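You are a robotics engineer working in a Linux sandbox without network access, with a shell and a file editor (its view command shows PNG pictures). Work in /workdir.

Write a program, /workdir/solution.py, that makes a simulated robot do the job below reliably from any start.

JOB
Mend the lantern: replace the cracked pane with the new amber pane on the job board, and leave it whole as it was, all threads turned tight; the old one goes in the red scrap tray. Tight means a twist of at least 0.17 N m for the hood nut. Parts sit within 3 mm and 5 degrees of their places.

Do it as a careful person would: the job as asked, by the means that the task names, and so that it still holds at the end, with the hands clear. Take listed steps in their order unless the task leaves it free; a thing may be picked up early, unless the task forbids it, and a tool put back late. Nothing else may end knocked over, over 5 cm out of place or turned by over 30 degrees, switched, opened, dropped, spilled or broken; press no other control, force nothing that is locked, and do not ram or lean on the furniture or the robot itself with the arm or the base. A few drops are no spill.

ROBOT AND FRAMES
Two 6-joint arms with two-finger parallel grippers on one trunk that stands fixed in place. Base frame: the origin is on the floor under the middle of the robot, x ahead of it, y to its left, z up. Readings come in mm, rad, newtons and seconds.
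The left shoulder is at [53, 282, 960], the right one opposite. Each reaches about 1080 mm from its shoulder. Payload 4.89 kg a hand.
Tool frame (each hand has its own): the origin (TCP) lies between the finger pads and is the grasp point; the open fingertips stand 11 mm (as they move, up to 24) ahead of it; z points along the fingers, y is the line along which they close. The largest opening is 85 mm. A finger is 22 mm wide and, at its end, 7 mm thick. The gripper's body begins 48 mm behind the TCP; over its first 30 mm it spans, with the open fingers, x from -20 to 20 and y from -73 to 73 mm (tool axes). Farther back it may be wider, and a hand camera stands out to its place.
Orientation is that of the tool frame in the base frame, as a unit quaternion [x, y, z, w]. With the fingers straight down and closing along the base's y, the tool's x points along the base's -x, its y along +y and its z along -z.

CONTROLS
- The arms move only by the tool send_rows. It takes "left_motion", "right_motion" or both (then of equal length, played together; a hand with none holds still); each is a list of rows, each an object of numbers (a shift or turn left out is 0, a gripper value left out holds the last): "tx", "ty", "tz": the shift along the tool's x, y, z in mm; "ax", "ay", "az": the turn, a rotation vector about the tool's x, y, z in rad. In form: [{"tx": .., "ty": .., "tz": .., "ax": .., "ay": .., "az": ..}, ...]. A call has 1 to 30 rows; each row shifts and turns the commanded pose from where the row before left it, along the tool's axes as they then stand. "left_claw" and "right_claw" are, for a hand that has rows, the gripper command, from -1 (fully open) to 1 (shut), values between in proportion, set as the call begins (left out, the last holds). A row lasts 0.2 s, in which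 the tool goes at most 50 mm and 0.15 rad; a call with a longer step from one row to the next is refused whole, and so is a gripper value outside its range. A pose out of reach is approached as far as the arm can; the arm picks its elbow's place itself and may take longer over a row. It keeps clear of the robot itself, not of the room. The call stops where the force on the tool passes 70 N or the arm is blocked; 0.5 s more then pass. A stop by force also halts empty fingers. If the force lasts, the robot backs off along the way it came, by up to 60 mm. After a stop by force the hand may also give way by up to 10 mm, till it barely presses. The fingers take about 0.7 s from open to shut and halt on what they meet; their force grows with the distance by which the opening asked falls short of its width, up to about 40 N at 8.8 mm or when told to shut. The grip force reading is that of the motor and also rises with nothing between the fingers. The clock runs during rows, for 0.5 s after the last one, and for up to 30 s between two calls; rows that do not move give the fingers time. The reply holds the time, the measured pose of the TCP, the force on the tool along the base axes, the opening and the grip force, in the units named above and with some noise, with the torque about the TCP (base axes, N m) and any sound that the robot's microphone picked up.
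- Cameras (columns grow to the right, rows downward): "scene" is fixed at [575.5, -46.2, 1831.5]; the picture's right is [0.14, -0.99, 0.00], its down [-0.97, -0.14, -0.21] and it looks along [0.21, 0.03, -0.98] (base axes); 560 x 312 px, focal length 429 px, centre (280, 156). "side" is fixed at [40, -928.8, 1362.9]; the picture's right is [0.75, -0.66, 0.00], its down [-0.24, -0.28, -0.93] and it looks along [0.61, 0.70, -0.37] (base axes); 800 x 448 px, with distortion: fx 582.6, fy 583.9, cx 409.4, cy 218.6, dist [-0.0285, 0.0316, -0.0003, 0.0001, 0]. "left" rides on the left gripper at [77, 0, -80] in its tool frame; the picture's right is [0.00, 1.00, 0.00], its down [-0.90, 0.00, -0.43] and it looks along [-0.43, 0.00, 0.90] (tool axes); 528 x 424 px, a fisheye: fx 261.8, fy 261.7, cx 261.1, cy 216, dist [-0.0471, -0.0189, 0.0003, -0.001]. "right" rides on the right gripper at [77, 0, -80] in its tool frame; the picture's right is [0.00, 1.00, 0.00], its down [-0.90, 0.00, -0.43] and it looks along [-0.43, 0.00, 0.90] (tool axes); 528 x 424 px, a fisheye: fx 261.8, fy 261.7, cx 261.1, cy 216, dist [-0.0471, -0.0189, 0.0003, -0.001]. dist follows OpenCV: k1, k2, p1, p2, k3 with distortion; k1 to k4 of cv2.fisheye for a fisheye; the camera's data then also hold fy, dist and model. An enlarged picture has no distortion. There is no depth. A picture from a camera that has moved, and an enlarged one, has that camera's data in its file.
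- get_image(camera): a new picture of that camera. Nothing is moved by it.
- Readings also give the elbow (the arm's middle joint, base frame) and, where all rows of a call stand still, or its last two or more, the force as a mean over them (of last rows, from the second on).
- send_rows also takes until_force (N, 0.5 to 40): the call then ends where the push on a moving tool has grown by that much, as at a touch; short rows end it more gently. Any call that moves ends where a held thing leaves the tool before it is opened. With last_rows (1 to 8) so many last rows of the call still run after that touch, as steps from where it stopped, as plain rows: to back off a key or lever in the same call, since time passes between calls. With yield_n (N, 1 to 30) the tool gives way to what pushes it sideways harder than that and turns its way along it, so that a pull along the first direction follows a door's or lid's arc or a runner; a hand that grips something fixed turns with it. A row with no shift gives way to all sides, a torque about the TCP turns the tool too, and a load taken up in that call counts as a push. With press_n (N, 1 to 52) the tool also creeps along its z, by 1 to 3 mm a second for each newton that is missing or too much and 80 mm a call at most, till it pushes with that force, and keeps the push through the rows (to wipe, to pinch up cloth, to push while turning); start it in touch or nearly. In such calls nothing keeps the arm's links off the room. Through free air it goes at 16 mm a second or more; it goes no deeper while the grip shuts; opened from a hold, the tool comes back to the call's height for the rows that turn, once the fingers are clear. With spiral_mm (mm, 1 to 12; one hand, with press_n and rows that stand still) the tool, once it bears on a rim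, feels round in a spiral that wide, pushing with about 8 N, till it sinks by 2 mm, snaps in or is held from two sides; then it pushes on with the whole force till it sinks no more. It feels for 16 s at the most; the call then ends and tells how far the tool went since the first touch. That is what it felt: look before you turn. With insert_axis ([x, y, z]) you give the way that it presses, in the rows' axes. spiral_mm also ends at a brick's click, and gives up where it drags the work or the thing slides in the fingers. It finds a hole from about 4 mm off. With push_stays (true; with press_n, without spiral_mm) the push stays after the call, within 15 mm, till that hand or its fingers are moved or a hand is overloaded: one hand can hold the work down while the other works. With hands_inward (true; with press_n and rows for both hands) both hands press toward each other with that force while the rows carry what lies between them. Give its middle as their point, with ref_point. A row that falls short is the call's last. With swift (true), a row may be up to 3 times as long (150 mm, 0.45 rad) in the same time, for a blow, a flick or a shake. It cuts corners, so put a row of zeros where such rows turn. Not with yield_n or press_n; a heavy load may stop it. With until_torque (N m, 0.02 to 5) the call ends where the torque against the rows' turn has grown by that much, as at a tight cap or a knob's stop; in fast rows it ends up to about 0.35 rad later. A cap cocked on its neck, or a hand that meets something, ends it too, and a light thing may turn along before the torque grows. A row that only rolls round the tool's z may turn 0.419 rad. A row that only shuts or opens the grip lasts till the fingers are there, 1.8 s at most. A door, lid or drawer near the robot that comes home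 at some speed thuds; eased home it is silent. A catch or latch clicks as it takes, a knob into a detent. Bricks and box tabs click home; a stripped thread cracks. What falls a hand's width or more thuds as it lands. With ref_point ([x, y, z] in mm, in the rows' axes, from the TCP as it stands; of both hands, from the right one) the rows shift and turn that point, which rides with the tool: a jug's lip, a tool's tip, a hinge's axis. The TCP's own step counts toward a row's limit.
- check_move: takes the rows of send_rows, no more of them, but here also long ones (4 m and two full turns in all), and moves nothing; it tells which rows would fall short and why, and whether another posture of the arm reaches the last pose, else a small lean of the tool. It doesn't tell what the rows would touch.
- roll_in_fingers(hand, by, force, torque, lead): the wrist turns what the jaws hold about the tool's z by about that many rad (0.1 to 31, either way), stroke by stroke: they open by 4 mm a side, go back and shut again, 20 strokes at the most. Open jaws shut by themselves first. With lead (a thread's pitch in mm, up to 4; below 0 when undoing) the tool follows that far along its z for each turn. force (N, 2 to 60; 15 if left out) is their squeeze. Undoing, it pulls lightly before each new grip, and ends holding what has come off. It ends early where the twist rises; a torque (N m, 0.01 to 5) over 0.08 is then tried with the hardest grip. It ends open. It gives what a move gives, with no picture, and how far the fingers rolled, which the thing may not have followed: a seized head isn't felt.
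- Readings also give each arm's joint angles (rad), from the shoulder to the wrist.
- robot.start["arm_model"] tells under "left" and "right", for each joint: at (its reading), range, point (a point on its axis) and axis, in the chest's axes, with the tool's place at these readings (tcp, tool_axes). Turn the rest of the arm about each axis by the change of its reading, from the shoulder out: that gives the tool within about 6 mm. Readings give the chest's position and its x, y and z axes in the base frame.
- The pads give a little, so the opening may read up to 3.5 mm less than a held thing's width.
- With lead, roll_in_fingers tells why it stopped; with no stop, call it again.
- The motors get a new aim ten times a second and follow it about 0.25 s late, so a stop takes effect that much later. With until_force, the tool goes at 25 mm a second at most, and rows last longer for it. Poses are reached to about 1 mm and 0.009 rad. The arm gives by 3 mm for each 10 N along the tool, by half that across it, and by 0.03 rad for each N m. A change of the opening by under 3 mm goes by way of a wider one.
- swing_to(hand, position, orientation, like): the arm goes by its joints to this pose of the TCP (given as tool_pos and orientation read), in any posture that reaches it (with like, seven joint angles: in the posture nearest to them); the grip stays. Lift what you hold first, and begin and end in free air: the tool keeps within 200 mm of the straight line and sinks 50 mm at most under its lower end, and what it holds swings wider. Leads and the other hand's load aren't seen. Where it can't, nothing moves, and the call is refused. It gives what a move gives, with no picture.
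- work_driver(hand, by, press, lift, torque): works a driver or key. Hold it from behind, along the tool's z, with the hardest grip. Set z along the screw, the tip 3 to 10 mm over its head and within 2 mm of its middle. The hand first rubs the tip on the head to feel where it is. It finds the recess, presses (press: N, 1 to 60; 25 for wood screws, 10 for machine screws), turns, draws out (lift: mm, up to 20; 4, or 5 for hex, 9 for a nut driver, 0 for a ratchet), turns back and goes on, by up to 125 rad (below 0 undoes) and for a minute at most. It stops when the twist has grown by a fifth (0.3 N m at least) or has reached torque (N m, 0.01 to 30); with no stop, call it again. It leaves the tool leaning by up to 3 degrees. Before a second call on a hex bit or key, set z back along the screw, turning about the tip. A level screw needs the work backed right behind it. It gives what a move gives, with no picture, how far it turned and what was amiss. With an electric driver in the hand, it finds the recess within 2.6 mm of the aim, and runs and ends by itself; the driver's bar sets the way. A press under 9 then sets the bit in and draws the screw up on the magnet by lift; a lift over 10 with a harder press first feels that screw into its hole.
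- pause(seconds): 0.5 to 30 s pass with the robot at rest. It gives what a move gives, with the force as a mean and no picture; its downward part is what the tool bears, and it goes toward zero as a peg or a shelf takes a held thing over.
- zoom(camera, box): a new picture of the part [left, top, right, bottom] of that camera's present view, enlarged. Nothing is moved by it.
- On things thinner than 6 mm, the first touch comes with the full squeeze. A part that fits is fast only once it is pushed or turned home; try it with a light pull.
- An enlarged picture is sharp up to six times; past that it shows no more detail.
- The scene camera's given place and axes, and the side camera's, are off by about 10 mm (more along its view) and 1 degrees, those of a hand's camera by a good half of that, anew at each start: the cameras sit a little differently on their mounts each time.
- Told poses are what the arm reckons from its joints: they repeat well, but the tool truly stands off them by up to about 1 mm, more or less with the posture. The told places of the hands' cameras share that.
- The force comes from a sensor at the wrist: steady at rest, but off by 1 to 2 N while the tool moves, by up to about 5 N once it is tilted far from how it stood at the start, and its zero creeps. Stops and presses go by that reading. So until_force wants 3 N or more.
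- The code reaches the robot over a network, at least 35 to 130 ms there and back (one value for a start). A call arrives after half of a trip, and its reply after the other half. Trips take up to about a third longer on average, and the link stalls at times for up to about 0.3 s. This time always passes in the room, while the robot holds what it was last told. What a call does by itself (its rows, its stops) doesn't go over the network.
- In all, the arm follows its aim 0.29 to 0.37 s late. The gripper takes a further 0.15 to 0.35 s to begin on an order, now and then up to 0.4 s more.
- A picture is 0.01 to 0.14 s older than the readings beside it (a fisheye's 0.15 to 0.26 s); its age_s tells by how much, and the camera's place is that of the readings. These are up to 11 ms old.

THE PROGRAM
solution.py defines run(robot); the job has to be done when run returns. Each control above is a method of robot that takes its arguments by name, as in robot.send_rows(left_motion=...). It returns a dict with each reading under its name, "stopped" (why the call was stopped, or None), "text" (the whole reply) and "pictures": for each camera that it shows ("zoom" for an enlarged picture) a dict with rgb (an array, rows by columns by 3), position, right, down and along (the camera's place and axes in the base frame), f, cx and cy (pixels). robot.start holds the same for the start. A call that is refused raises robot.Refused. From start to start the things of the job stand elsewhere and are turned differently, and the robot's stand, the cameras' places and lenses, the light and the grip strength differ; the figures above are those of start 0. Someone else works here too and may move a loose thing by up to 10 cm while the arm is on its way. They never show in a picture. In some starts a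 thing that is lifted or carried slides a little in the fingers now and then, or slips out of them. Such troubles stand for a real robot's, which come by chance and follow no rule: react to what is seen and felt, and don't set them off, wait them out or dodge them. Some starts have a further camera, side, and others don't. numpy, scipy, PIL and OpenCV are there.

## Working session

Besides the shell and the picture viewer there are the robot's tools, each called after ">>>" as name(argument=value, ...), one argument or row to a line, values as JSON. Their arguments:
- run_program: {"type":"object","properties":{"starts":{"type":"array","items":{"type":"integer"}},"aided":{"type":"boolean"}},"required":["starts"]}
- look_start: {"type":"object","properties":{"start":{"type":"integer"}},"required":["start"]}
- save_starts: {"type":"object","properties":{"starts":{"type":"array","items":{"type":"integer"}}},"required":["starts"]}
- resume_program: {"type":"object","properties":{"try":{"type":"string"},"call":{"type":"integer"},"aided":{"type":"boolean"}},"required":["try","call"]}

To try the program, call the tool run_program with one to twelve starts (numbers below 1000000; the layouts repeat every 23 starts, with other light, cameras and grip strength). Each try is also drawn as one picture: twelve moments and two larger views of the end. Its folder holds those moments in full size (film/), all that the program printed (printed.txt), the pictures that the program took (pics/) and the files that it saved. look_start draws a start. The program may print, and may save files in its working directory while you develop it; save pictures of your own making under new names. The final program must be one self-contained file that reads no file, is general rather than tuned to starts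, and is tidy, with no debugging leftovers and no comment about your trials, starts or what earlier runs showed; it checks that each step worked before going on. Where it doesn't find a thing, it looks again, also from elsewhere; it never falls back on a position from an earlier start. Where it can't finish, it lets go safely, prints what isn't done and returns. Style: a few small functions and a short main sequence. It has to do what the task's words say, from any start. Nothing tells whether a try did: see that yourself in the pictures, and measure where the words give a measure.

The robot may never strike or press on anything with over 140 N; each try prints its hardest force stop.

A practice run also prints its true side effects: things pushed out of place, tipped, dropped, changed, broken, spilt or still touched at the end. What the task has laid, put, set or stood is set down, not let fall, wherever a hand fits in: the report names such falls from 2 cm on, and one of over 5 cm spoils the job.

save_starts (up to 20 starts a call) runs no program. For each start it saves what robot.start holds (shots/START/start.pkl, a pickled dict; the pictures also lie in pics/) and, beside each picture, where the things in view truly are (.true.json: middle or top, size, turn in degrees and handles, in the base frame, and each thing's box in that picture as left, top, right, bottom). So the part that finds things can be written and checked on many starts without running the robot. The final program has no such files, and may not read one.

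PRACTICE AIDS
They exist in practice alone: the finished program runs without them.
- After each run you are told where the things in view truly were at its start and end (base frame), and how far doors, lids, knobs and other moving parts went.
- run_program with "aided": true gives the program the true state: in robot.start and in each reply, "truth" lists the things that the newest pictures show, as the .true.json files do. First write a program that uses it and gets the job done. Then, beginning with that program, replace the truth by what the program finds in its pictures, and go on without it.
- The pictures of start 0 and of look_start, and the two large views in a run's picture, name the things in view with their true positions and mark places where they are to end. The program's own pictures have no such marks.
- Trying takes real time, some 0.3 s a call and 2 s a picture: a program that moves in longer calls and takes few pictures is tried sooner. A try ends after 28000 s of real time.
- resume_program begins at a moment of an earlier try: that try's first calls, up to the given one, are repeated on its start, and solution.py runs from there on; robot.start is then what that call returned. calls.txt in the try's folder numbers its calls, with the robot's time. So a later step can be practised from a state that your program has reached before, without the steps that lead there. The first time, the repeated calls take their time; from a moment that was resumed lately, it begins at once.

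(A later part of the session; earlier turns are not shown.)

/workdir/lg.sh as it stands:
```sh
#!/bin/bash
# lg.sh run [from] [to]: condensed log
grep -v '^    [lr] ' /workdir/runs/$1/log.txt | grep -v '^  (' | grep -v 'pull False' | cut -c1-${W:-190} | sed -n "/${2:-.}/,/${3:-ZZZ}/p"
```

```bash
cd /workdir; for r in 80 82 83 91; do echo "--- $r"; W=165 ./lg.sh 025_start$r | grep -A7 -B2 TROUBLE; done; echo; W=150 ./lg.sh 025_start91 '== screw_on near' '== screw_on far' | grep -v '^  sight\|identify'; grep -B22 'twist 0.04' runs/025_start91/log.txt | cut -c1-135 | sed -n '1,6p;20,23p'
```

```text
--- 80
  stud #60 0.86 0.86 0.61 [875.58 -51.88 901.64] [-0.7 -0.6 -0. ]
  sight hood True #61 0.85 [707.7 315.2 755.5  -0.   -0.1   0.2] 
TROUBLE the fingers missed the hood
  identify hood False #62 0.32 0.30 0.28 0.28 [707.7 315.2 755.5  -0.   -0.1   0.2] -> [707.7 315.2 755.5  -0.   -0.1   0.2] 
  identify hood True #64 0.89 0.89 0.88 0.88 [702.7 254.5 755.3   0.    0.    0. ] -> [704.5 257.3 755.5   0.    0.    0.6] 
  hunt hood True #64 0.89 0.89 0.88 0.88
  plan hood ('left', (1, 10), (0, 10), array([825.6,  -1.6, 897.3,   0. ,   0. ,  -0.2]))
  identify lantern True #65 0.76 0.76 0.75 0.75 [825.6  -1.6 755.3   0.    0.   -0.2] -> [826.5  -1.4 755.5  -0.1   0.1  -0.2] 
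  stud #66 0.82 0.82 0.40 [775.95  48.99 901.49] [-0.9 -0.1  0. ]
  stud #67 0.81 0.81 0.50 [876.07 -51.75 901.59] [-0.4 -0.5  0. ]
--- 82
  stud #53 0.90 0.90 0.76 [875.36 -48.9  900.61] [-0.2  0.2  0. ]
  sight keeper True #54 0.70 [708.3 149.6 754.6  -0.   -0.1   1.3] 
TROUBLE the fingers bumped into something at the keeper
  identify keeper False #55 0.19 0.18 0.18 0.17 [708.3 149.6 754.6  -0.   -0.1   1.3] -> [708.3 149.6 754.6  -0.   -0.1   1.3] 
  identify keeper True #57 0.69 0.69 0.67 0.67 [777.  139.8 754.4   0.    0.    6. ] -> [775.  139.6 754.5   0.   -0.    2.6] 
  hunt keeper True #57 0.69 0.69 0.67 0.67
  plan keeper ('left', (3, 0), (1, 0), array([824.8,   0.7, 886.4,   0. ,   0. ,   0.6]))
  identify lantern True #58 0.74 0.74 0.74 0.74 [824.8   0.7 754.4   0.    0.    0.6] -> [825.2   1.  754.5   0.1  -0.1   0.7] 
  stud #59 0.83 0.83 0.51 [774.41  50.43 900.48] [0.  0.3 0. ]
  stud #60 0.89 0.89 0.75 [875.77 -48.92 900.49] [ 0.2 -0.3  0. ]
--- 83
  sight far nut True #20 0.80 [875.  -50.6 901.2  -0.    0.   24.5] 
  pull True
TROUBLE the far nut slipped out of the fingers
  identify far nut False #21 0.13 0.13 0.12 0.11 [875.  -50.6 901.2  -0.    0.   24.5] -> [875.  -50.6 901.2  -0.    0.   24.5] 
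  identify far nut True #23 0.77 0.75 0.74 0.74 [706.9 -86.7 754.9   0.    0.    0. ] -> [ 705.4  -86.7  768.9   -0.1 -180.     0. ] 
  hunt far nut True #23 0.77 0.75 0.74 0.74
== park near nut
  identify lantern True #24 0.77 0.77 0.77 0.77 [825.8  -0.4 754.9  -0.1  -0.3   0.1] -> [825.3  -1.1 755.   -0.   -0.2  -0.1] 
  sight near nut True #25 0.85 [774.8  49.7 900.8  -0.   -0.2   0. ] 
  spot near nut 26 [-130.   30.    0.]
--- 91
  stud #53 0.90 0.90 0.57 [874.48 -52.55 901.31] [ 0.1 -0.6  0. ]
  sight keeper True #54 0.70 [707.3 147.4 755.3  -0.   -0.1  -0.4] 
TROUBLE the keeper slipped out of the fingers
  identify keeper False #55 0.16 0.14 0.13 0.10 [707.3 147.4 755.3  -0.   -0.1  -0.4] -> [707.3 147.4 755.3  -0.   -0.1  -0.4] 
  identify keeper False #57 0.56 0.25 0.20 0.19 [813.2  -9.6 895.1   0.    0.   84. ] -> [707.3 147.4 755.3  -0.   -0.1  -0.4] 
  identify keeper False #58 0.22 0.21 0.21 0.20 [ 833.2 -109.6  755.1    0.     0.    -6. ] -> [707.3 147.4 755.3  -0.   -0.1  -0.4] 
  hunt keeper False #58 0.22 0.21 0.21 0.20
  identify keeper False #60 0.31 0.29 0.22 0.20 [808.1 -21.  895.1   0.    0.   84. ] -> [707.3 147.4 755.3  -0.   -0.1  -0.4] 
  identify keeper False #61 0.28 0.26 0.24 0.24 [818.1  79.  895.1   0.    0.    0. ] -> [707.3 147.4 755.3  -0.   -0.1  -0.4] 
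  hunt keeper False #61 0.28 0.26 0.24 0.24

== screw_on near nut
  stroke left -18 150
  held near nut #87 0.78 0.36 0.33 [-0.6  0.1 -2.9  0.  -0.   0. ] 
  stud #88 0.85 0.85 0.26 [774.78  49.31 901.28] [-1.2  0.4  0. ]
  twist 0.04029913554679015
  twist 0.28317804717370626
== screw_on far nut
    l t=731.5 n=20 [775.6, 48.5, 924.8] F [1.3, 0.2, 0.1] Tz -0.02 op 24.0 {'swift': 1.0, 'torque': 0.12, 't_claw': 1.0} ['stopped in r
    l t=733.0 n=2 [775.6, 48.5, 924.8] F [0.5, 0.0, -0.3] Tz -0.01 op 33.9 {'t_claw': 0.2} 
    l t=734.5 n=4 [776.2, 49.5, 924.9] F [0.7, 0.0, -0.5] Tz 0.01 op 33.9 {'swift': 1.0} 
    l t=735.9 n=3 [775.1, 49.5, 926.9] F [1.4, 0.2, -0.1] Tz -0.02 op 33.9  
    l t=737.4 n=1 [775.1, 49.3, 926.9] F [0.7, 0.2, 0.2] Tz 0.01 op 24.3 {'t_claw': 1.0} 
    l t=738.4 n=1 [775.1, 49.3, 926.9] F [0.1, -0.4, -0.3] Tz 0.02 op 24.3  
    l t=751.5 n=1 [775.1, 49.3, 926.8] F [0.6, 0.0, -0.1] Tz 0.03 op 24.3  
    l t=752.5 n=1 [775.1, 49.3, 926.8] F [1.5, 0.6, -0.6] Tz 0.02 op 24.3  
    l t=754.0 n=2 [775.2, 49.3, 926.8] F [1.3, 0.8, -0.4] Tz 0.0 op 33.9 {'t_claw': 0.2} 
  twist 0.04029913554679015
```

```bash
cd /workdir && cat mk.sh && wc -l src/* && cat src/a_geom.py src/b_shapes.py
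```

```text
#!/bin/bash
cd /workdir; cat src/[a-f]_*.py > solution.py; [ "$1" = final ] || cat src/dbg.py >> solution.py; python3 -m py_compile solution.py && wc -l solution.py
   85 src/a_geom.py
  102 src/b_shapes.py
  151 src/c_vision.py
  109 src/d_arm.py
   69 src/dbg.py
  279 src/e_bench.py
  392 src/f_job.py
 1187 total
"""Mends the lantern: takes it apart, swaps the cracked pane for the new one and screws it together again.

Poses are 4 x 4 matrices in mm. Things are found by fitting their edges to the pictures of the hand cameras.
"""
from collections import namedtuple
from dataclasses import dataclass
from functools import cache
from itertools import product

import cv2
import numpy as np
from scipy.ndimage import binary_erosion
from scipy.optimize import least_squares
from scipy.spatial.transform import Rotation

DEG = np.pi / 180
ZERO = (0, 0, 0)
GRIP_AHEAD = 18.0


class Trouble(Exception):
    """A step did not work."""


# ---------------------------------------------------------------- poses

def pose(xyz=ZERO, turn=ZERO):
    T = np.eye(4)
    T[:3, :3], T[:3, 3] = Rotation.from_rotvec(turn).as_matrix(), xyz
    return T


def spin(angle):
    return pose(turn=(0, 0, angle))


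def pitch(angle):
    return pose(turn=(0, angle, 0))


def spins(n):
    return [spin(2 * np.pi * k / n) for k in range(n)]


def lifted(T, height):
    return pose((0, 0, height)) @ T


def inv(T):
    return np.linalg.inv(T)


def apply(T, points):
    return np.asarray(points, float) @ T[:3, :3].T + T[:3, 3]


def rotvec(T):
    return Rotation.from_matrix(T[:3, :3]).as_rotvec()


def yaw_of(T):
    return np.arctan2(-T[0, 1], T[1, 1])


def distance(A, B, axes=3):
    return np.linalg.norm((A - B)[:axes, 3])


def hand_pose(point, yaw, lean=0.0):
    """Tool pose with the fingers' ends at a point, leaning about the line along which they close."""
    return pose(point, (0, 0, yaw)) @ pitch(np.pi - lean) @ pose((0, 0, -GRIP_AHEAD))


def line(start, end, step):
    shift, turn = (end - start)[:3, 3], rotvec(inv(start) @ end)
    n = int(max(np.linalg.norm(shift) / step, np.linalg.norm(turn) / 0.14)) + 1
    return [pose(shift * k / n) @ start @ pose(turn=turn * k / n) for k in range(1, n + 1)]


def arc(start, centre, angle, rise=0.0, step=0.28):
    """Poses that turn about the upright axis through a point."""
    n = int(abs(angle) / step) + 1
    return [pose(centre + (0, 0, rise * k / n), (0, 0, angle * k / n)) @ pose(-centre) @ start for k in range(1, n + 1)]


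# ---------------------------------------------------------------- shapes

class Shape:
    """Edges (rows of point, direction and, on a round flank, its normal) and convex solids (rows of planes) of a thing."""

    def __init__(self, edges=(), solids=()):
        self.edges, self.solids = np.reshape(edges, (-1, 3, 3)), list(solids)
        self.points = self.edges[:, 0]

    def __add__(self, other):
        return Shape(np.concatenate([self.edges, other.edges]), self.solids + other.solids)

    def at(self, T):
        edges = self.edges @ T[:3, :3].T + [T[:3, 3], ZERO, ZERO]
        return Shape(edges, [planes @ inv(T) for planes in self.solids])

    def contains(self, points):
        return any((points @ planes[:, :3].T + planes[:, 3]).max(1).min() < 0 for planes in self.solids)

    def heights(self, T):
        z = apply(T, self.points)[:, 2]
        return z.min(), z.max()

    def hides(self, eye, points):
        """Which points lie behind a solid, seen from the eye."""
        hidden = np.zeros(len(points), bool)
        for planes in self.solids:
            depth, slope = points @ planes[:, :3].T + planes[:, 3] + 0.15, (eye - points) @ planes[:, :3].T
            cut = -depth / np.where(slope == 0, 1e-9, slope)
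            hidden |= np.where(slope < 0, cut, 0).max(1, initial=0) < np.where(slope < 0, 1, cut).min(1, initial=1)
        return hidden

    def seen_from(self, eye):
        """The edges that show; a round flank shows only where the line of sight grazes it."""
        sideways = np.cross(eye - self.points, self.edges[:, 1])
        edges = self.edges[np.linalg.norm(np.cross(sideways, self.edges[:, 2]), axis=1) < 0.131 * np.linalg.norm(sideways, axis=1)]
        return edges[~self.hides(eye, edges[:, 0])]


def segment(a, b, step=4.0, normal=ZERO):
    span = np.subtract(b, a)
    n = max(2, int(np.linalg.norm(span) / step))
    return Shape([(a + span * (k + 0.5) / n, span / np.linalg.norm(span), normal) for k in range(n)])


def outline(dx, dy, z):
    corners = [(dx / 2, dy / 2, z), (-dx / 2, dy / 2, z), (-dx / 2, -dy / 2, z), (dx / 2, -dy / 2, z)]
    return sum((segment(corners[k - 1], corners[k]) for k in range(4)), Shape())


def circle(r, z, n=24):
    return Shape([(apply(T, (r, 0, z)), T[:3, 1], ZERO) for T in spins(n)])


def block(dx, dy, low, high):
    return Shape(solids=[np.array([(1, 0, 0, -dx / 2), (-1, 0, 0, -dx / 2), (0, 1, 0, -dy / 2), (0, -1, 0, -dy / 2),
                                   (0, 0, -1, low), (0, 0, 1, -high)], float)])


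def box(dx, dy, low, high):
    uprights = (segment((x, y, low), (x, y, high)) for x in (-dx / 2, dx / 2) for y in (-dy / 2, dy / 2))
    return sum(uprights, block(dx, dy, low, high) + outline(dx, dy, low) + outline(dx, dy, high))


def cylinder(r, low, high, n=24):
    planes = [(*T[:3, 0], -r) for T in spins(n)] + [(0, 0, -1, low), (0, 0, 1, -high)]
    return circle(r, low, n) + circle(r, high, n) + Shape(solids=[np.array(planes)])


def copies(shape, poses):
    return sum((shape.at(T) for T in poses), Shape())


def flank(r, low, high, step=2.0):
    return copies(segment((r, 0, low), (r, 0, high), step, (1, 0, 0)), spins(24))


@cache
def gripper(opening):
    finger = box(24, 13, -25, 24).at(pose((0, opening / 2 + 5.5, 0))) + box(42, 40, -50, -14).at(pose((0, opening / 2 + 20, 0)))
    return copies(finger, spins(2)) + box(44, 150, -80, -48)


WRIST = box(96, 96, -260, -80) + box(64, 60, -115, -60).at(pose((74, 0, 0)))
STUDS = [pose((-50, 50, 146)), pose((50, -50, 146))]
SLOTS = [T @ pose((-50, 0, 16)) for T in spins(4)]
HOLES = [lifted(T, -146) for T in STUDS]
STUD = circle(1.8, 5) + circle(3, 3.8) + flank(3, -13, 3.5, 0.7)
NUT = cylinder(12.2, 4, 14) + flank(12.2, 4, 14) + cylinder(7, 0, 4, 16) + flank(7, 0, 4) + circle(3.3, 14, 16) + circle(3.3, 0, 16)
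HOOD = box(132, 132, 0, 4) + block(44, 44, 4, 20) + cylinder(12, 38, 52) + copies(circle(4, 4, 16), HOLES)
KEEPER = (copies(block(20, 120, 0, 10).at(pose((50, 0, 0))), spins(4))
          + copies(outline(120, 120, 0) + outline(80, 80, 0) + copies(circle(3.8, 0, 16), HOLES), [pose(), pose((0, 0, 10))]))
PANE = box(4, 88, 0, 115)
TRAY = (outline(150, 170, 28.5) + outline(150, 170, 1) + block(150, 170, 0, 4)
        + copies(block(3, 170, 0, 28.5).at(pose((73.5, 0, 0))) + block(150, 3, 0, 28.5).at(pose((0, 83.5, 0))), spins(2)))
POST = sum((segment((x, y, 16), (x, y, 132)) for x, y in ((5, 5), (5, -10), (-5, -10), (-10, -5), (-10, 5))),
           block(15, 15, 16, 132).at(pose((-2.5, -2.5, 0))))
FRAME = (block(130, 130, 0, 16) + outline(130, 130, 8) + copies(POST.at(pose((50, 50, 0))), spins(4))
         + copies(circle(3, 4, 8), STUDS))
CLOSED = HOOD.at(pose((0, 0, 142))) + copies(NUT, STUDS)
```

```bash
cd /workdir && cat src/c_vision.py
```

```text
# ---------------------------------------------------------------- pictures and fitting

FINE = (1, 1, 0.7, 0.5, 0.35, 0.35)  # how many mm an edge may be off, round by round of a fit
MEDIUM = (3, 2, 1.4) + FINE[1:]
ROUGH = (4, 4, 3, 3, 2, 2, 1.4, 1, 0.7, 0.5)

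Match = namedtuple('Match', 'points pixels normals weights score')


def project(lens, camera, points):
    """Pixels as complex numbers: column + row * 1j."""
    p = apply(inv(camera), points)
    ray = (p[..., 0] + 1j * p[..., 1]) / np.maximum(p[..., 2], 1)
    if lens.get('model') == 'fisheye':
        angle = np.minimum(np.arctan(abs(ray)), 1.3)
        ray *= angle * np.polyval([*lens['dist'][::-1], 1], angle ** 2) / (abs(ray) + 1e-12)
    return ray * lens['f'] + lens['cx'] + 1j * lens['cy'] - (0.5 + 0.5j)


def sample(image, at):
    return cv2.remap(image, at.real.astype(np.float32), at.imag.astype(np.float32), cv2.INTER_LINEAR)


def across(field, at, normal):
    """Strength of the edges that run square to a normal."""
    e, twice = sample(field, at), normal * normal
    return e[..., 0] * twice.real + e[..., 1] * twice.imag


def best(fits, expected=pose(), per_mm=0.0):
    """The fit with the highest score, less a penalty for its distance from an expected pose."""
    return max(fits, key=lambda fit: fit[1] - per_mm * distance(fit[0], expected))


class Picture:
    """A picture, the pose of its camera, and the shapes that stand in its view."""

    def __init__(self, lens, camera, cover):
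        self.lens, self.camera, self.eye, self.cover = lens, camera, camera[:3, 3], cover
        self.colours = np.log(cv2.GaussianBlur(lens['rgb'].astype(np.float32), (0, 0), 0.8) + 15)
        dy, dx = np.gradient(self.colours, axis=(0, 1))
        self.edges = np.dstack([(dx * dx - dy * dy).sum(2), (2 * dx * dy).sum(2)])

    def project(self, points):
        return project(self.lens, self.camera, points)

    def scale(self, points):
        return self.lens['f'] / np.linalg.norm(points - self.eye, axis=-1)

    def shows(self, points):
        rows, columns = self.edges.shape[:2]
        off = self.project(points) - (columns + 1j * rows) / 2
        sideways = abs(off) if self.lens.get('model') == 'fisheye' else abs(off.real)
        return (sideways < columns / 2 - 5) & (abs(off.imag) < rows / 2 - 5) & ~self.cover.hides(self.eye, points)

    def patches(self, points):
        """Numbers the smooth patches of the picture; gives the one that each point shows in, or 0."""
        _, labels = cv2.connectedComponents((np.linalg.norm(self.edges, axis=2) < 0.1 ** 2).astype(np.uint8), connectivity=4)
        at = self.project(points)
        return self.shows(points) * labels.take(np.rint(at.imag).astype(int) * labels.shape[1] + np.rint(at.real).astype(int), mode='clip')

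    def tinted(self, bounds):
        """Which pixels have a tint, or glare that may hide it."""
        green = self.colours[..., 1]
        return (cv2.inRange(-np.diff(self.colours), *bounds) > 0) | (green > green.max() - 0.06)

    def share_of_tint(self, points, bounds):
        """How much of the picture's patch that some points span has a tint."""
        at, patch = self.project(points), np.zeros(self.edges.shape[:2], np.uint8)
        cv2.fillConvexPoly(patch, cv2.convexHull(np.column_stack([at.real, at.imag]).astype(np.int32)), 1)
        return (patch & self.tinted(bounds)).sum() / (patch.sum() + 1)

    def keep_tint(self, bounds):
        self.edges *= cv2.dilate(self.tinted(bounds).astype(np.uint8), np.ones((7, 7)))[..., None]

    def blot_out_cover(self):
        """Wipes out the edges that known things account for."""
        edges = self.cover.seen_from(self.eye)
        edges = edges[self.shows(edges[:, 0])]
        ends = self.project(edges[:, :1] + edges[:, 1:2] * [[-2], [2]])
        for (a, b), scale in zip(ends, self.scale(edges[:, 0])):
            cv2.line(self.edges, (round(a.real), round(a.imag)), (round(b.real), round(b.imag)), (0, 0), int(3 + 2 * scale))

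    def lines(self, edges, shift=0):
        """Pixels of edge points, and the edges' normals in the picture."""
        at = self.project(edges[:, 0] + shift)
        along = self.project(edges[:, 0] + edges[:, 1] + shift) - at
        return at, 1j * along / (abs(along) + 1e-9)

    def match(self, shape, reach):
        """For the visible edge points: the nearest clear edge in the picture and how well it agrees (0 to 1)."""
        own = shape.seen_from(self.eye)
        edges = own[self.shows(own[:, 0])]
        if len(edges) < 8:
            return None
        at, normal = self.lines(edges)
        scale = self.scale(edges[:, 0])
        width = np.maximum(reach * scale, 0.8)[:, None]
        offsets = np.arange(-np.ceil(2.5 * width.max()) - 1, np.ceil(2.5 * width.max()) + 1.1, 0.5)
        strength = np.sqrt(np.maximum(across(self.edges, at[:, None] + normal[:, None] * offsets, normal[:, None]), 0))
        before, here, after = strength[:, :-4], strength[:, 2:-2], strength[:, 4:]
        peak = offsets[2:-2] + 0.5 * (after - before) / np.maximum(2 * here - before - after, 1e-6)
        is_peak = (here >= strength[:, 1:-3]) & (here >= strength[:, 3:-1]) & (here > np.maximum(before, after))
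        agree = is_peak * here ** 2 / (here ** 2 + 0.04 ** 2) * np.exp(-0.5 * (peak / width) ** 2)
        nearest = np.arange(len(at)), agree.argmax(1)
        _, cell, crowd = np.unique(np.round(at / (3 * scale.mean())), return_inverse=True, return_counts=True)
        score = np.average(agree[nearest], weights=1 / crowd[cell]) * min(1, len(edges) / (0.6 * len(own)))
        return Match(edges[:, 0], at + normal * peak[nearest], normal / scale, agree[nearest], score)

    def fit(self, shape, guess, doubt, reaches=MEDIUM, axes=None):
        """The pose near a guess that lays a shape's edges on the picture's, and its score.

        The doubt in the guess is three shifts and three turns, along and about the base's axes or given ones.
        """
        axes = pose(guess[:3, 3]) if axes is None else axes

        def moved(x):
            return axes @ pose(*(x * doubt).reshape(2, 3)) @ inv(axes) @ guess

        def errors(x):
            return ((self.project(apply(moved(x), points)) - found.pixels) * found.normals.conj()).real * weights

        x = np.zeros(6)
        for reach in reaches:
            found = self.match(shape.at(moved(x)), reach)
            if found is None:
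                return guess, 0.0
            points, weights = apply(inv(moved(x)), found.points), np.sqrt(found.weights) / (2 * reach)
            error = errors(x)
            slopes = np.array([errors(x + step) - error for step in 0.01 * np.eye(6)]) / 0.01
            x -= np.linalg.solve(slopes @ slopes.T + np.eye(6), slopes @ error + x)
        return moved(x), found.score

    def search(self, shape, guess, extent, turns, step):
        """The poses, shifted and turned on the level from a guess, whose edges agree best with the picture."""
        xs, ys = (np.arange(-(e // step), e // step + 1) * step for e in extent)
        shifts = np.stack(np.meshgrid(xs, ys, 0, indexing='ij'), -1).reshape(-1, 1, 3)
        field = self.edges / (np.linalg.norm(self.edges, axis=2, keepdims=True) + 0.05 ** 2)
        field = cv2.GaussianBlur(field, (0, 0), 0.35 * step * self.scale(guess[:3, 3]))
        poses = [pose(guess[:3, 3], (0, 0, a)) @ pose(-guess[:3, 3]) @ guess for a in turns]
        scores = []
        for T in poses:
            edges = shape.at(T).seen_from(self.eye)
            edges = edges[::len(edges) // 80 + 1]
            scores.append(np.concatenate([across(field, *self.lines(edges, some)).mean(1)
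                                          for some in np.array_split(shifts, len(shifts) // 2000 + 1)]))
        turn, top = np.argmax(scores, 0), np.max(scores, 0).reshape(len(xs), len(ys))
        peaks = np.flatnonzero(top == cv2.dilate(top, np.ones((5, 5))))
        return [pose(shifts[k, 0]) @ poses[turn[k]] for k in peaks[np.argsort(-top.flat[peaks])[:4]]]
```

```bash
cd /workdir && cat src/d_arm.py src/e_bench.py
```

```text
# ---------------------------------------------------------------- the arms

class Arm:
    """One arm, its camera (pose in the tool), and the part it holds (hold: pose in the tool)."""

    def __init__(self, robot, name):
        self.robot, self.name, self.reply = robot, name, robot.start
        self.side = 1 if name == 'left' else -1
        self.shoulder = np.add(robot.start['chest position'], (60, 420 * self.side, 0))
        self.lens = robot.start['pictures'][name]
        axes = Rotation.from_matrix(np.column_stack([self.lens[key] for key in ('right', 'down', 'along')]))
        self.camera = self.told_camera = inv(self.tool) @ pose(self.lens['position'], axes.as_rotvec())
        self.aim = self.tool
        self.part = self.hold = None

    def read(self, key):
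        return np.array(self.reply[f'{self.name}_{key}'], float)

    @property
    def tool(self):
        return pose(self.read('tool_pos'), Rotation.from_quat(self.read('orientation')).as_rotvec())

    def heading(self, point):
        """Direction of the arm's plane when its wrist is over a point."""
        x, y = (point - self.shoulder)[:2]
        return np.arctan2(y, x) + self.side * np.arcsin(134 / max(134, np.hypot(x, y)))

    def roll(self, T):
        return yaw_of(spin(-self.heading(T[:3, 3])) @ T)

    def spare_reach(self, T):
        """By how many mm the arm is short of being stretched at a tool pose."""
        wrist = apply(T, (0, 0, -242))
        plane = spin(self.heading(wrist))
        link = np.cross(T[:3, 2], plane[:3, 1])
        x, _, z = apply(inv(plane), wrist - 100 * link / np.linalg.norm(link) - self.shoulder)
        return 817 - np.hypot(x, z)

    def strain(self, T):
        """How awkward a tool pose is."""
        tilt = np.arccos(np.clip(-T[2, 2], -1, 1))
        if tilt > 60 * DEG or abs(self.roll(T)) > 140 * DEG or self.spare_reach(T) < 10:
            return np.inf
        return abs(self.roll(T) + 0.1 * self.side) + 2 * tilt - self.spare_reach(T) / 1000

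    def picture(self, points=None, margin=0):
        """The camera's whole view, or enlarged about some points with a margin in mm."""
        if points is None:
            return self.robot.get_image(camera=self.name)['pictures'][self.name]
        around = points[:, None] + margin * np.vstack([np.eye(3), -np.eye(3)])
        at = project(self.lens, self.tool @ self.camera, around)
        size = np.array(self.lens['rgb'].shape[1::-1])
        low = np.clip((at.real.min(), at.imag.min()), (40, 0), size - (80, 40))
        high = np.clip((at.real.max(), at.imag.max()), low + 40, size - (40, 0))
        return self.robot.zoom(camera=self.name, box=[int(edge) for edge in (*low, *high)])['pictures']['zoom']

    def row_to(self, T):
        step = inv(self.aim) @ T
        shift, turn = step[:3, 3].round(1), rotvec(step).round(3)
        if abs(shift).max() < 0.15 and abs(turn).max() < 0.0015:
            shift, turn = np.zeros(3), np.zeros(3)
        self.aim = self.aim @ pose(shift, turn)
        return dict(zip(('tx', 'ty', 'tz', 'ax', 'ay', 'az'), map(float, (*shift, *turn))))

    def follow(self, poses, opening=None, still=0, **options):
        """Goes through tool poses; tells whether the robot stopped on the way."""
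        poses = poses + poses[-1:] * still
        if opening is not None:
            options[f'{self.name}_claw'] = 1 - opening / 42.5
        for first in range(0, len(poses), 30):
            rows = [self.row_to(T) for T in poses[first:first + 30]]
            self.reply = self.robot.send_rows(**{f'{self.name}_motion': rows}, **options)
            if self.reply['stopped']:
                self.aim = self.tool
                break
        if self.part and self.read('opening') < self.part.width / 2:
            part, self.part = self.part, None
            part.fell_at = self.tool
            raise Trouble(f'the {part.name} slipped out of the fingers')
        return bool(self.reply['stopped'])

    def move(self, *corners, **options):
        step = 25 if self.part else 45
        poses = [T for a, b in zip((self.aim, *corners), corners) for T in line(a, b, step) + [b]]
        if self.follow(poses, **options):
            raise Trouble(f'the {self.name} arm was stopped: {self.reply["stopped"]}')

    def settle(self, T, **options):
        """Goes to a pose in free air, and once more by what it missed it."""
        self.move(T, still=1, **options)
        if distance(self.tool, T) > 0.5:
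            self.aim = self.tool
            self.move(T, still=1)

    def feel(self, T, force=4, step=5):
        """Goes slowly to a pose; tells whether the hand met something."""
        return self.follow(line(self.aim, T, step), until_force=force)

    def grip(self, part):
        self.follow([self.aim], opening=0)
        if abs(self.read('opening') - part.width) > 2.5:
            raise Trouble(f'the fingers missed the {part.name}')

    def release(self, opening):
        self.part = None
        self.follow([self.aim], opening, still=1)
        self.aim = self.tool


# ---------------------------------------------------------------- the things on the bench

RESTING = np.array((3, 3, 0.1, 0.001, 0.001, 0.05))
LEVEL = np.array((10, 10, 15, 0.002, 0.002, 0.1))
TUMBLED = np.array((10, 10, 15, 0.2, 0.2, 0.2))
UNCALIBRATED = np.array((10, 10, 20, 0.02, 0.02, 0.1))
IN_HAND = np.array((1, 1, 4, 0.01, 0.01, 0.01))
BRASS, AMBER, RED = ((0.05, 0.45), (0.4, 1.3)), ((0.35, 0.5), (0.8, 2.5)), ((0.55, -0.1), (1.3, 0.35))
VIEWPOINTS = ((0, 220), (-130, 0), (0, -220), (-60, -350), (-60, 350))
NEAR_TURNS, ALL_TURNS = np.arange(-12, 13, 4) * DEG, np.arange(-90, 90, 6) * DEG

Way = namedtuple('Way', 'arm grip start goal')


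@dataclass(eq=False)
class Part:
    name: str
    shape: Shape
    twins: list                 # own poses in which it looks and works the same
    enough: float               # the least score of a true fit
    tint: tuple = None          # bounds of its colour, where that tells it from the rest
    rests: tuple = (pose(),)    # the ways it can lie, the right one first
    grips: list = ()            # tool poses in its own frame
    width: float = 0            # between the fingers
    seat: np.ndarray = None     # its place in the lantern
    depth: float = 0            # how far it slides into its seat
    parking: tuple = None       # where to put it by, from the lantern, and how much room it takes
    pose: np.ndarray = None
    fell_at: np.ndarray = None


def grips(point, yaws, leans):
    return [hand_pose(point, yaw * DEG, lean * DEG) for yaw in yaws for lean in leans]


def make_nut(name, seat, parking):
    rests = (pose(), pose((-9, 0, 12.2)) @ pitch(90 * DEG), pose((0, 0, 14)) @ pitch(180 * DEG))
    holds = grips((0, 0, 9), [0], (0, 15, -15, 25, -25, 35, -35, 55, -55, 90, -90, 180)) + grips((-5.5, 0, 9), [0], [-145])
    return Part(name, NUT, spins(24), 0.6, BRASS, rests, holds, 24.5, seat, 5, parking)


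def make_pane(name, rest):
    holds = grips((0, 0, 90), [90], (0, 5, 10, 15, 20, 25, 30))
    return Part(name, PANE, spins(2), 0.45, AMBER, (rest,), holds, 4, SLOTS[0], 116)


def make_keeper():
    flip = pose((0, 0, 10), np.pi * np.sqrt((0.5, 0.5, 0)))
    holds = [T @ grip for T in spins(4)[:2] for grip in grips((0, 50, 7.5), (0, 180), (0, 15, -15, 30, -30))]
    return Part('keeper', KEEPER, [T @ side for T in spins(2) for side in (pose(), flip)], 0.5, BRASS, grips=holds, width=20,
                seat=pose((0, 0, 132)), depth=19, parking=(-118, 150, 68))


def make_hood():
    return Part('hood', HOOD, spins(2), 0.5, grips=grips((0, 0, 43), (0, 45, 90, 135), (10, 20, 30, -15, -30)), width=23.5,
                seat=pose((0, 0, 142)), depth=9, parking=(-118, 315, 72))


class Bench:
    """What is known of the things on the bench, and the ways to look at them and to reach them."""

    def __init__(self, robot):
        self.arms = [Arm(robot, 'left'), Arm(robot, 'right')]
        self.arm = self.arms[1]
        self.lantern = Part('lantern', FRAME + copies(PANE, SLOTS[1:]), spins(2), 0.5)
        self.tray = Part('scrap tray', TRAY, spins(2), 0.45, RED)
        self.nuts = [make_nut('near nut', STUDS[0], (-130, 30, 32)), make_nut('far nut', STUDS[1], (-115, -130, 32))]
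        self.hood, self.keeper = make_hood(), make_keeper()
        self.old, self.new = make_pane('cracked pane', pose((0, 0, 2)) @ pitch(90 * DEG)), make_pane('new pane', pose())
        self.mounted = [self.old, self.keeper, self.hood, *self.nuts]
        self.things = [self.lantern, self.tray, self.new, *self.mounted]
        self.board = None

    def shape_of(self, part):
        return sum((p.shape.at(p.seat) for p in self.mounted if part is self.lantern), part.shape)

    def others(self, part):
        skipped = [part, *self.mounted] if part is self.lantern else [part]
        return sum((p.shape.at(p.pose) for p in self.things if p not in skipped and p.pose is not None), Shape())

    def put(self, part, T):
        part.pose, part.fell_at = T, None
        for inner in self.mounted if part is self.lantern else []:
            self.put(inner, T @ inner.seat)

    # -- moving

    def over(self, T, part=None, hold=None):
        """A tool pose raised till the fingers, and a part in them, would pass over everything."""
        hand = gripper(0) if hold is None else gripper(0) + part.shape.at(hold)
        ceiling = self.others(part).points[:, 2].max(initial=0) + 15
        return lifted(T, max(0, ceiling - hand.heights(T)[0]))

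    def travel(self, arm, T, opening=None):
        """Up, across and warily down to a pose; the other arm steps aside."""
        if arm is not self.arm:
            self.rest()
            self.arm = arm
        load = (arm.part, arm.hold) if arm.part else ()
        up, above, roll = self.over(arm.aim, *load), self.over(T, *load), arm.roll(T) - arm.roll(arm.aim)
        halfway = arc(up, up[:3, 3], roll / 2)[-1:] if abs(roll) > 120 * DEG else []
        arm.move(up, *halfway, above, still=1, opening=opening)
        if distance(above, T) > 1 and arm.follow(line(above, T, 12), still=2, until_force=8):
            raise Trouble(f'the {arm.name} hand met something on its way down')

    def rest(self):
        self.travel(self.arm, hand_pose(self.arm.shoulder + (480, -80 * self.arm.side, 100), 0))

    def clears(self, part, T):
        """Whether the hand can come straight down to a pose."""
        things = self.others(part) + block(4000, 4000, 0, self.board - 3)
        hands = ((gripper(part.width + 16) + WRIST).at(lifted(T, rise)) for rise in (0, 30, 60, 100, 140))
        return not any(things.contains(hand.points) or hand.contains(things.points) for hand in hands)

    def easiest(self, arm, part, places, grip):
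        """The least strain with which an arm holds a part at one of some places: strain, place and twin."""
        ways = [(arm.strain(T @ twin @ grip), T, twin) for T in places for twin in part.twins]
        for strain, T, twin in sorted((way for way in ways if way[0] < np.inf), key=lambda way: way[0]):
            tool = grasp(part, T @ twin, grip)
            in_reach = arm.spare_reach(self.over(tool, part, inv(grip))) > 10
            if in_reach and distance(tool, T @ twin @ grip) < 9 and self.clears(part, tool):
                return strain, T, twin
        return np.inf, None, None

    def plan(self, part, start, goals):
        """The easiest way to carry a part from a pose to one of some goals, or None."""
        least, way = np.inf, None
        for arm in self.arms:
            for grip in part.grips:
                first, _, before = self.easiest(arm, part, [start], grip)
                second, goal, after = self.easiest(arm, part, goals if first < least else [], grip)
                if first + second < least:
                    least, way = first + second, Way(arm, after @ grip, start @ before @ inv(after), goal)
        return way

    # -- looking

    def view(self, point, arm=None):
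        """Takes a camera over a point, or as near to that as an arm reaches."""
        arms = [arm] if arm else sorted(self.arms, key=lambda a: a is not self.arm)
        for back in range(30, 600, 40):
            for arm in arms:
                for lean in np.arange(0, 21, 5) * DEG:
                    T = self.over(hand_pose((point[0] - back, point[1], self.board + 230), 0, lean))
                    if arm.spare_reach(T) > 15:
                        return self.travel(arm, T, 85)
        raise Trouble('no arm reaches a place to look from')

    def viewpoints(self):
        return [self.lantern.pose[:3, 3] + (x, y * self.arm.side, 0) for x, y in VIEWPOINTS]

    def look(self, part, points=None, margin=0):
        arm = self.arm
        hand = gripper(round(float(arm.read('opening')))).at(arm.tool)
        return Picture(arm.picture(points, margin), arm.tool @ arm.camera, hand + self.others(part))

    def sight(self, part, slack=0):
        """Fits a resting part where it is thought to be; tells whether it is there."""
        T, score = self.look(part, apply(part.pose, part.shape.points), 8).fit(part.shape, part.pose, RESTING)
        if score < part.enough - slack:
            return False
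        self.put(part, T)
        return True

    def sight_held(self):
        """Measures how the held part sits in the fingers."""
        arm, part = self.arm, self.arm.part
        picture = self.look(part, apply(arm.tool @ arm.hold, part.shape.points), 8)
        guesses = [arm.tool @ pose((0, 0, slide)) @ arm.hold for slide in (0, 4, 8)]
        fits = (picture.fit(part.shape, T, IN_HAND, axes=arm.tool @ pose((0, 0, GRIP_AHEAD))) for T in guesses)
        T, score = best(fits, guesses[0], 0.005)
        if score > part.enough:
            arm.hold = inv(arm.tool) @ T

    def sight_stud(self, seat):
        """Where the nut of a stud is to sit."""
        guess = self.lantern.pose @ seat
        picture = self.look(self.arm.part, guess[None, :3, 3], 16)
        fits = (picture.fit(STUD, T, RESTING, FINE) for T in [guess, *picture.search(STUD, guess, (6, 6), [0], 1)[:2]])
        T, score = best(fits, guess, 0.03)
        return (T if score > 0.5 else guess)[:3, 3]

    def sight_studs(self):
        """Sharpens the lantern's pose by its two studs."""
        a, b = (self.sight_stud(seat) for seat in STUDS)
        self.put(self.lantern, pose((*(a + b)[:2] / 2, self.board), (0, 0, np.arctan2(*(b - a)[1::-1]) + 45 * DEG)))

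    def grounded(self, picture, part, T, score):
        """Slides a fit along the line of sight onto the board, unless it may lie on something else."""
        if self.board is None:
            return T, score
        shape = self.shape_of(part)
        afloat, ray = min(T[2, 3], shape.heights(T)[0]) - self.board, apply(T, shape.points).mean(0) - picture.eye
        if afloat < 7 or part.seat is None:
            T, on_board = picture.fit(shape, pose(-afloat * ray / ray[2]) @ T, RESTING, FINE)
            return T, max(on_board, score - 0.03 * abs(afloat))
        return T, score if afloat < 35 or distance(T, self.lantern.pose, 2) < 110 else 0

    def identify(self, part, guess):
        """Fits a part near a guess, in any of the ways it may lie; tells whether it is there."""
        shape = self.shape_of(part)
        picture = self.look(part, apply(guess, shape.points), 20)
        picture.blot_out_cover()
        guesses = [guess, *picture.search(shape, guess, (15, 15), NEAR_TURNS, 3)]
        if part in self.nuts:
            ground = pose((*apply(guess, (0, 0, 9))[:2], shape.heights(guess)[0]))
            upright, on_rim, upturned = part.rests
            for rest in upright, upturned, *(T @ on_rim for T in spins(18)):
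                guesses += picture.search(shape, ground @ rest, (18, 18), [0], 2)[:2]

        ways = [(LEVEL, FINE, 0), (LEVEL, ROUGH + FINE[-2:], 0)] + [(TUMBLED, ROUGH + FINE[-2:], 0.1)] * bool(part.parking)
        fits = []
        for (doubt, reaches, penalty), T in product(ways, guesses):
            T, score = self.grounded(picture, part, *picture.fit(shape, T, doubt, reaches))
            fits.append((T, score - penalty))
        T, score = max(fits, key=lambda fit: (fit[1] - 0.4) * len(shape.at(fit[0]).seen_from(picture.eye)))
        if score < part.enough or part.tint and picture.share_of_tint(apply(T, shape.points), part.tint) < 0.15:
            return False
        self.put(part, T)
        return True

    def hunt(self, part, levels):
        """Searches the camera's whole view for a part that stands at one of some heights."""
        shape, picture = self.shape_of(part), self.look(part)
        picture.blot_out_cover()
        if part.tint:
            picture.keep_tint(part.tint)
        turns = [0] if part in self.nuts else ALL_TURNS
        middle = picture.eye[:2] + (100, 0)
        guesses = [T for z in levels for T in picture.search(shape, pose((*middle, z)) @ part.rests[0], (220, 300), turns, 5)]
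        fits = [(T, picture.fit(shape, T, LEVEL, ROUGH)[1]) for T in guesses]
        return any(self.identify(part, T) for T, score in sorted(fits, key=lambda fit: -fit[1])[:4] if score > 0.2)

    def search_round(self, part):
        """Hunts for a part from one viewpoint after another."""
        first = [] if part.fell_at is None else [part.fell_at[:3, 3]]
        for point in first + self.viewpoints():
            self.view(point)
            if self.hunt(part, [self.board, self.board + 140] if part.parking else [self.board]):
                return
        raise Trouble(f'cannot find the {part.name}')

    def locate(self, part, arm=None):
        """Looks for a part where it is thought to be, and if it is not there, all round."""
        if part in self.mounted:
            self.locate(self.lantern)
            if self.sight(part) and distance(part.pose, self.lantern.pose @ part.seat) < 3:
                return
            self.mounted.remove(part)
        if part.pose is not None:
            self.view(part.pose[:3, 3], arm)
            if self.identify(part, part.pose):
                return
        self.search_round(part)

    def free_spots(self, part):
        """Places on the bare board with room for a part, the nearest to its parking place first."""
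        x, y, room = part.parking
        wish = self.lantern.pose[:3, 3] + (x, y, 0)
        grid = wish + np.stack(np.meshgrid(*[np.arange(-600, 601, 4)] * 2, 0), -1)[:, :, 0]
        by_lantern = np.linalg.norm(grid - self.lantern.pose[:3, 3], axis=2) < 180
        for point in wish + (60, 0, 0), *self.viewpoints():
            self.view(point)
            patches = self.look(part).patches(grid.reshape(-1, 3)).reshape(by_lantern.shape)
            bare = patches == 1 + np.bincount(patches[by_lantern], minlength=2)[1:].argmax()
            spots = []
            for spot in sorted(grid[binary_erosion(bare, np.ones((3, 3)), room // 4)], key=lambda p: np.linalg.norm(p - wish)):
                if len(spots) < 6 and all(np.linalg.norm(spot - other) > 25 for other in spots):
                    spots.append(spot)
            if spots:
                return [pose(spot) for spot in spots]
        raise Trouble(f'no room for the {part.name} on the board')


def grasp(part, T, grip):
    """The tool pose of a grip, raised so that the fingertips clear what the part stands on."""
    return lifted(T @ grip, max(0, part.shape.heights(T)[0] + 1.5 - gripper(0).heights(T @ grip)[0]))
```

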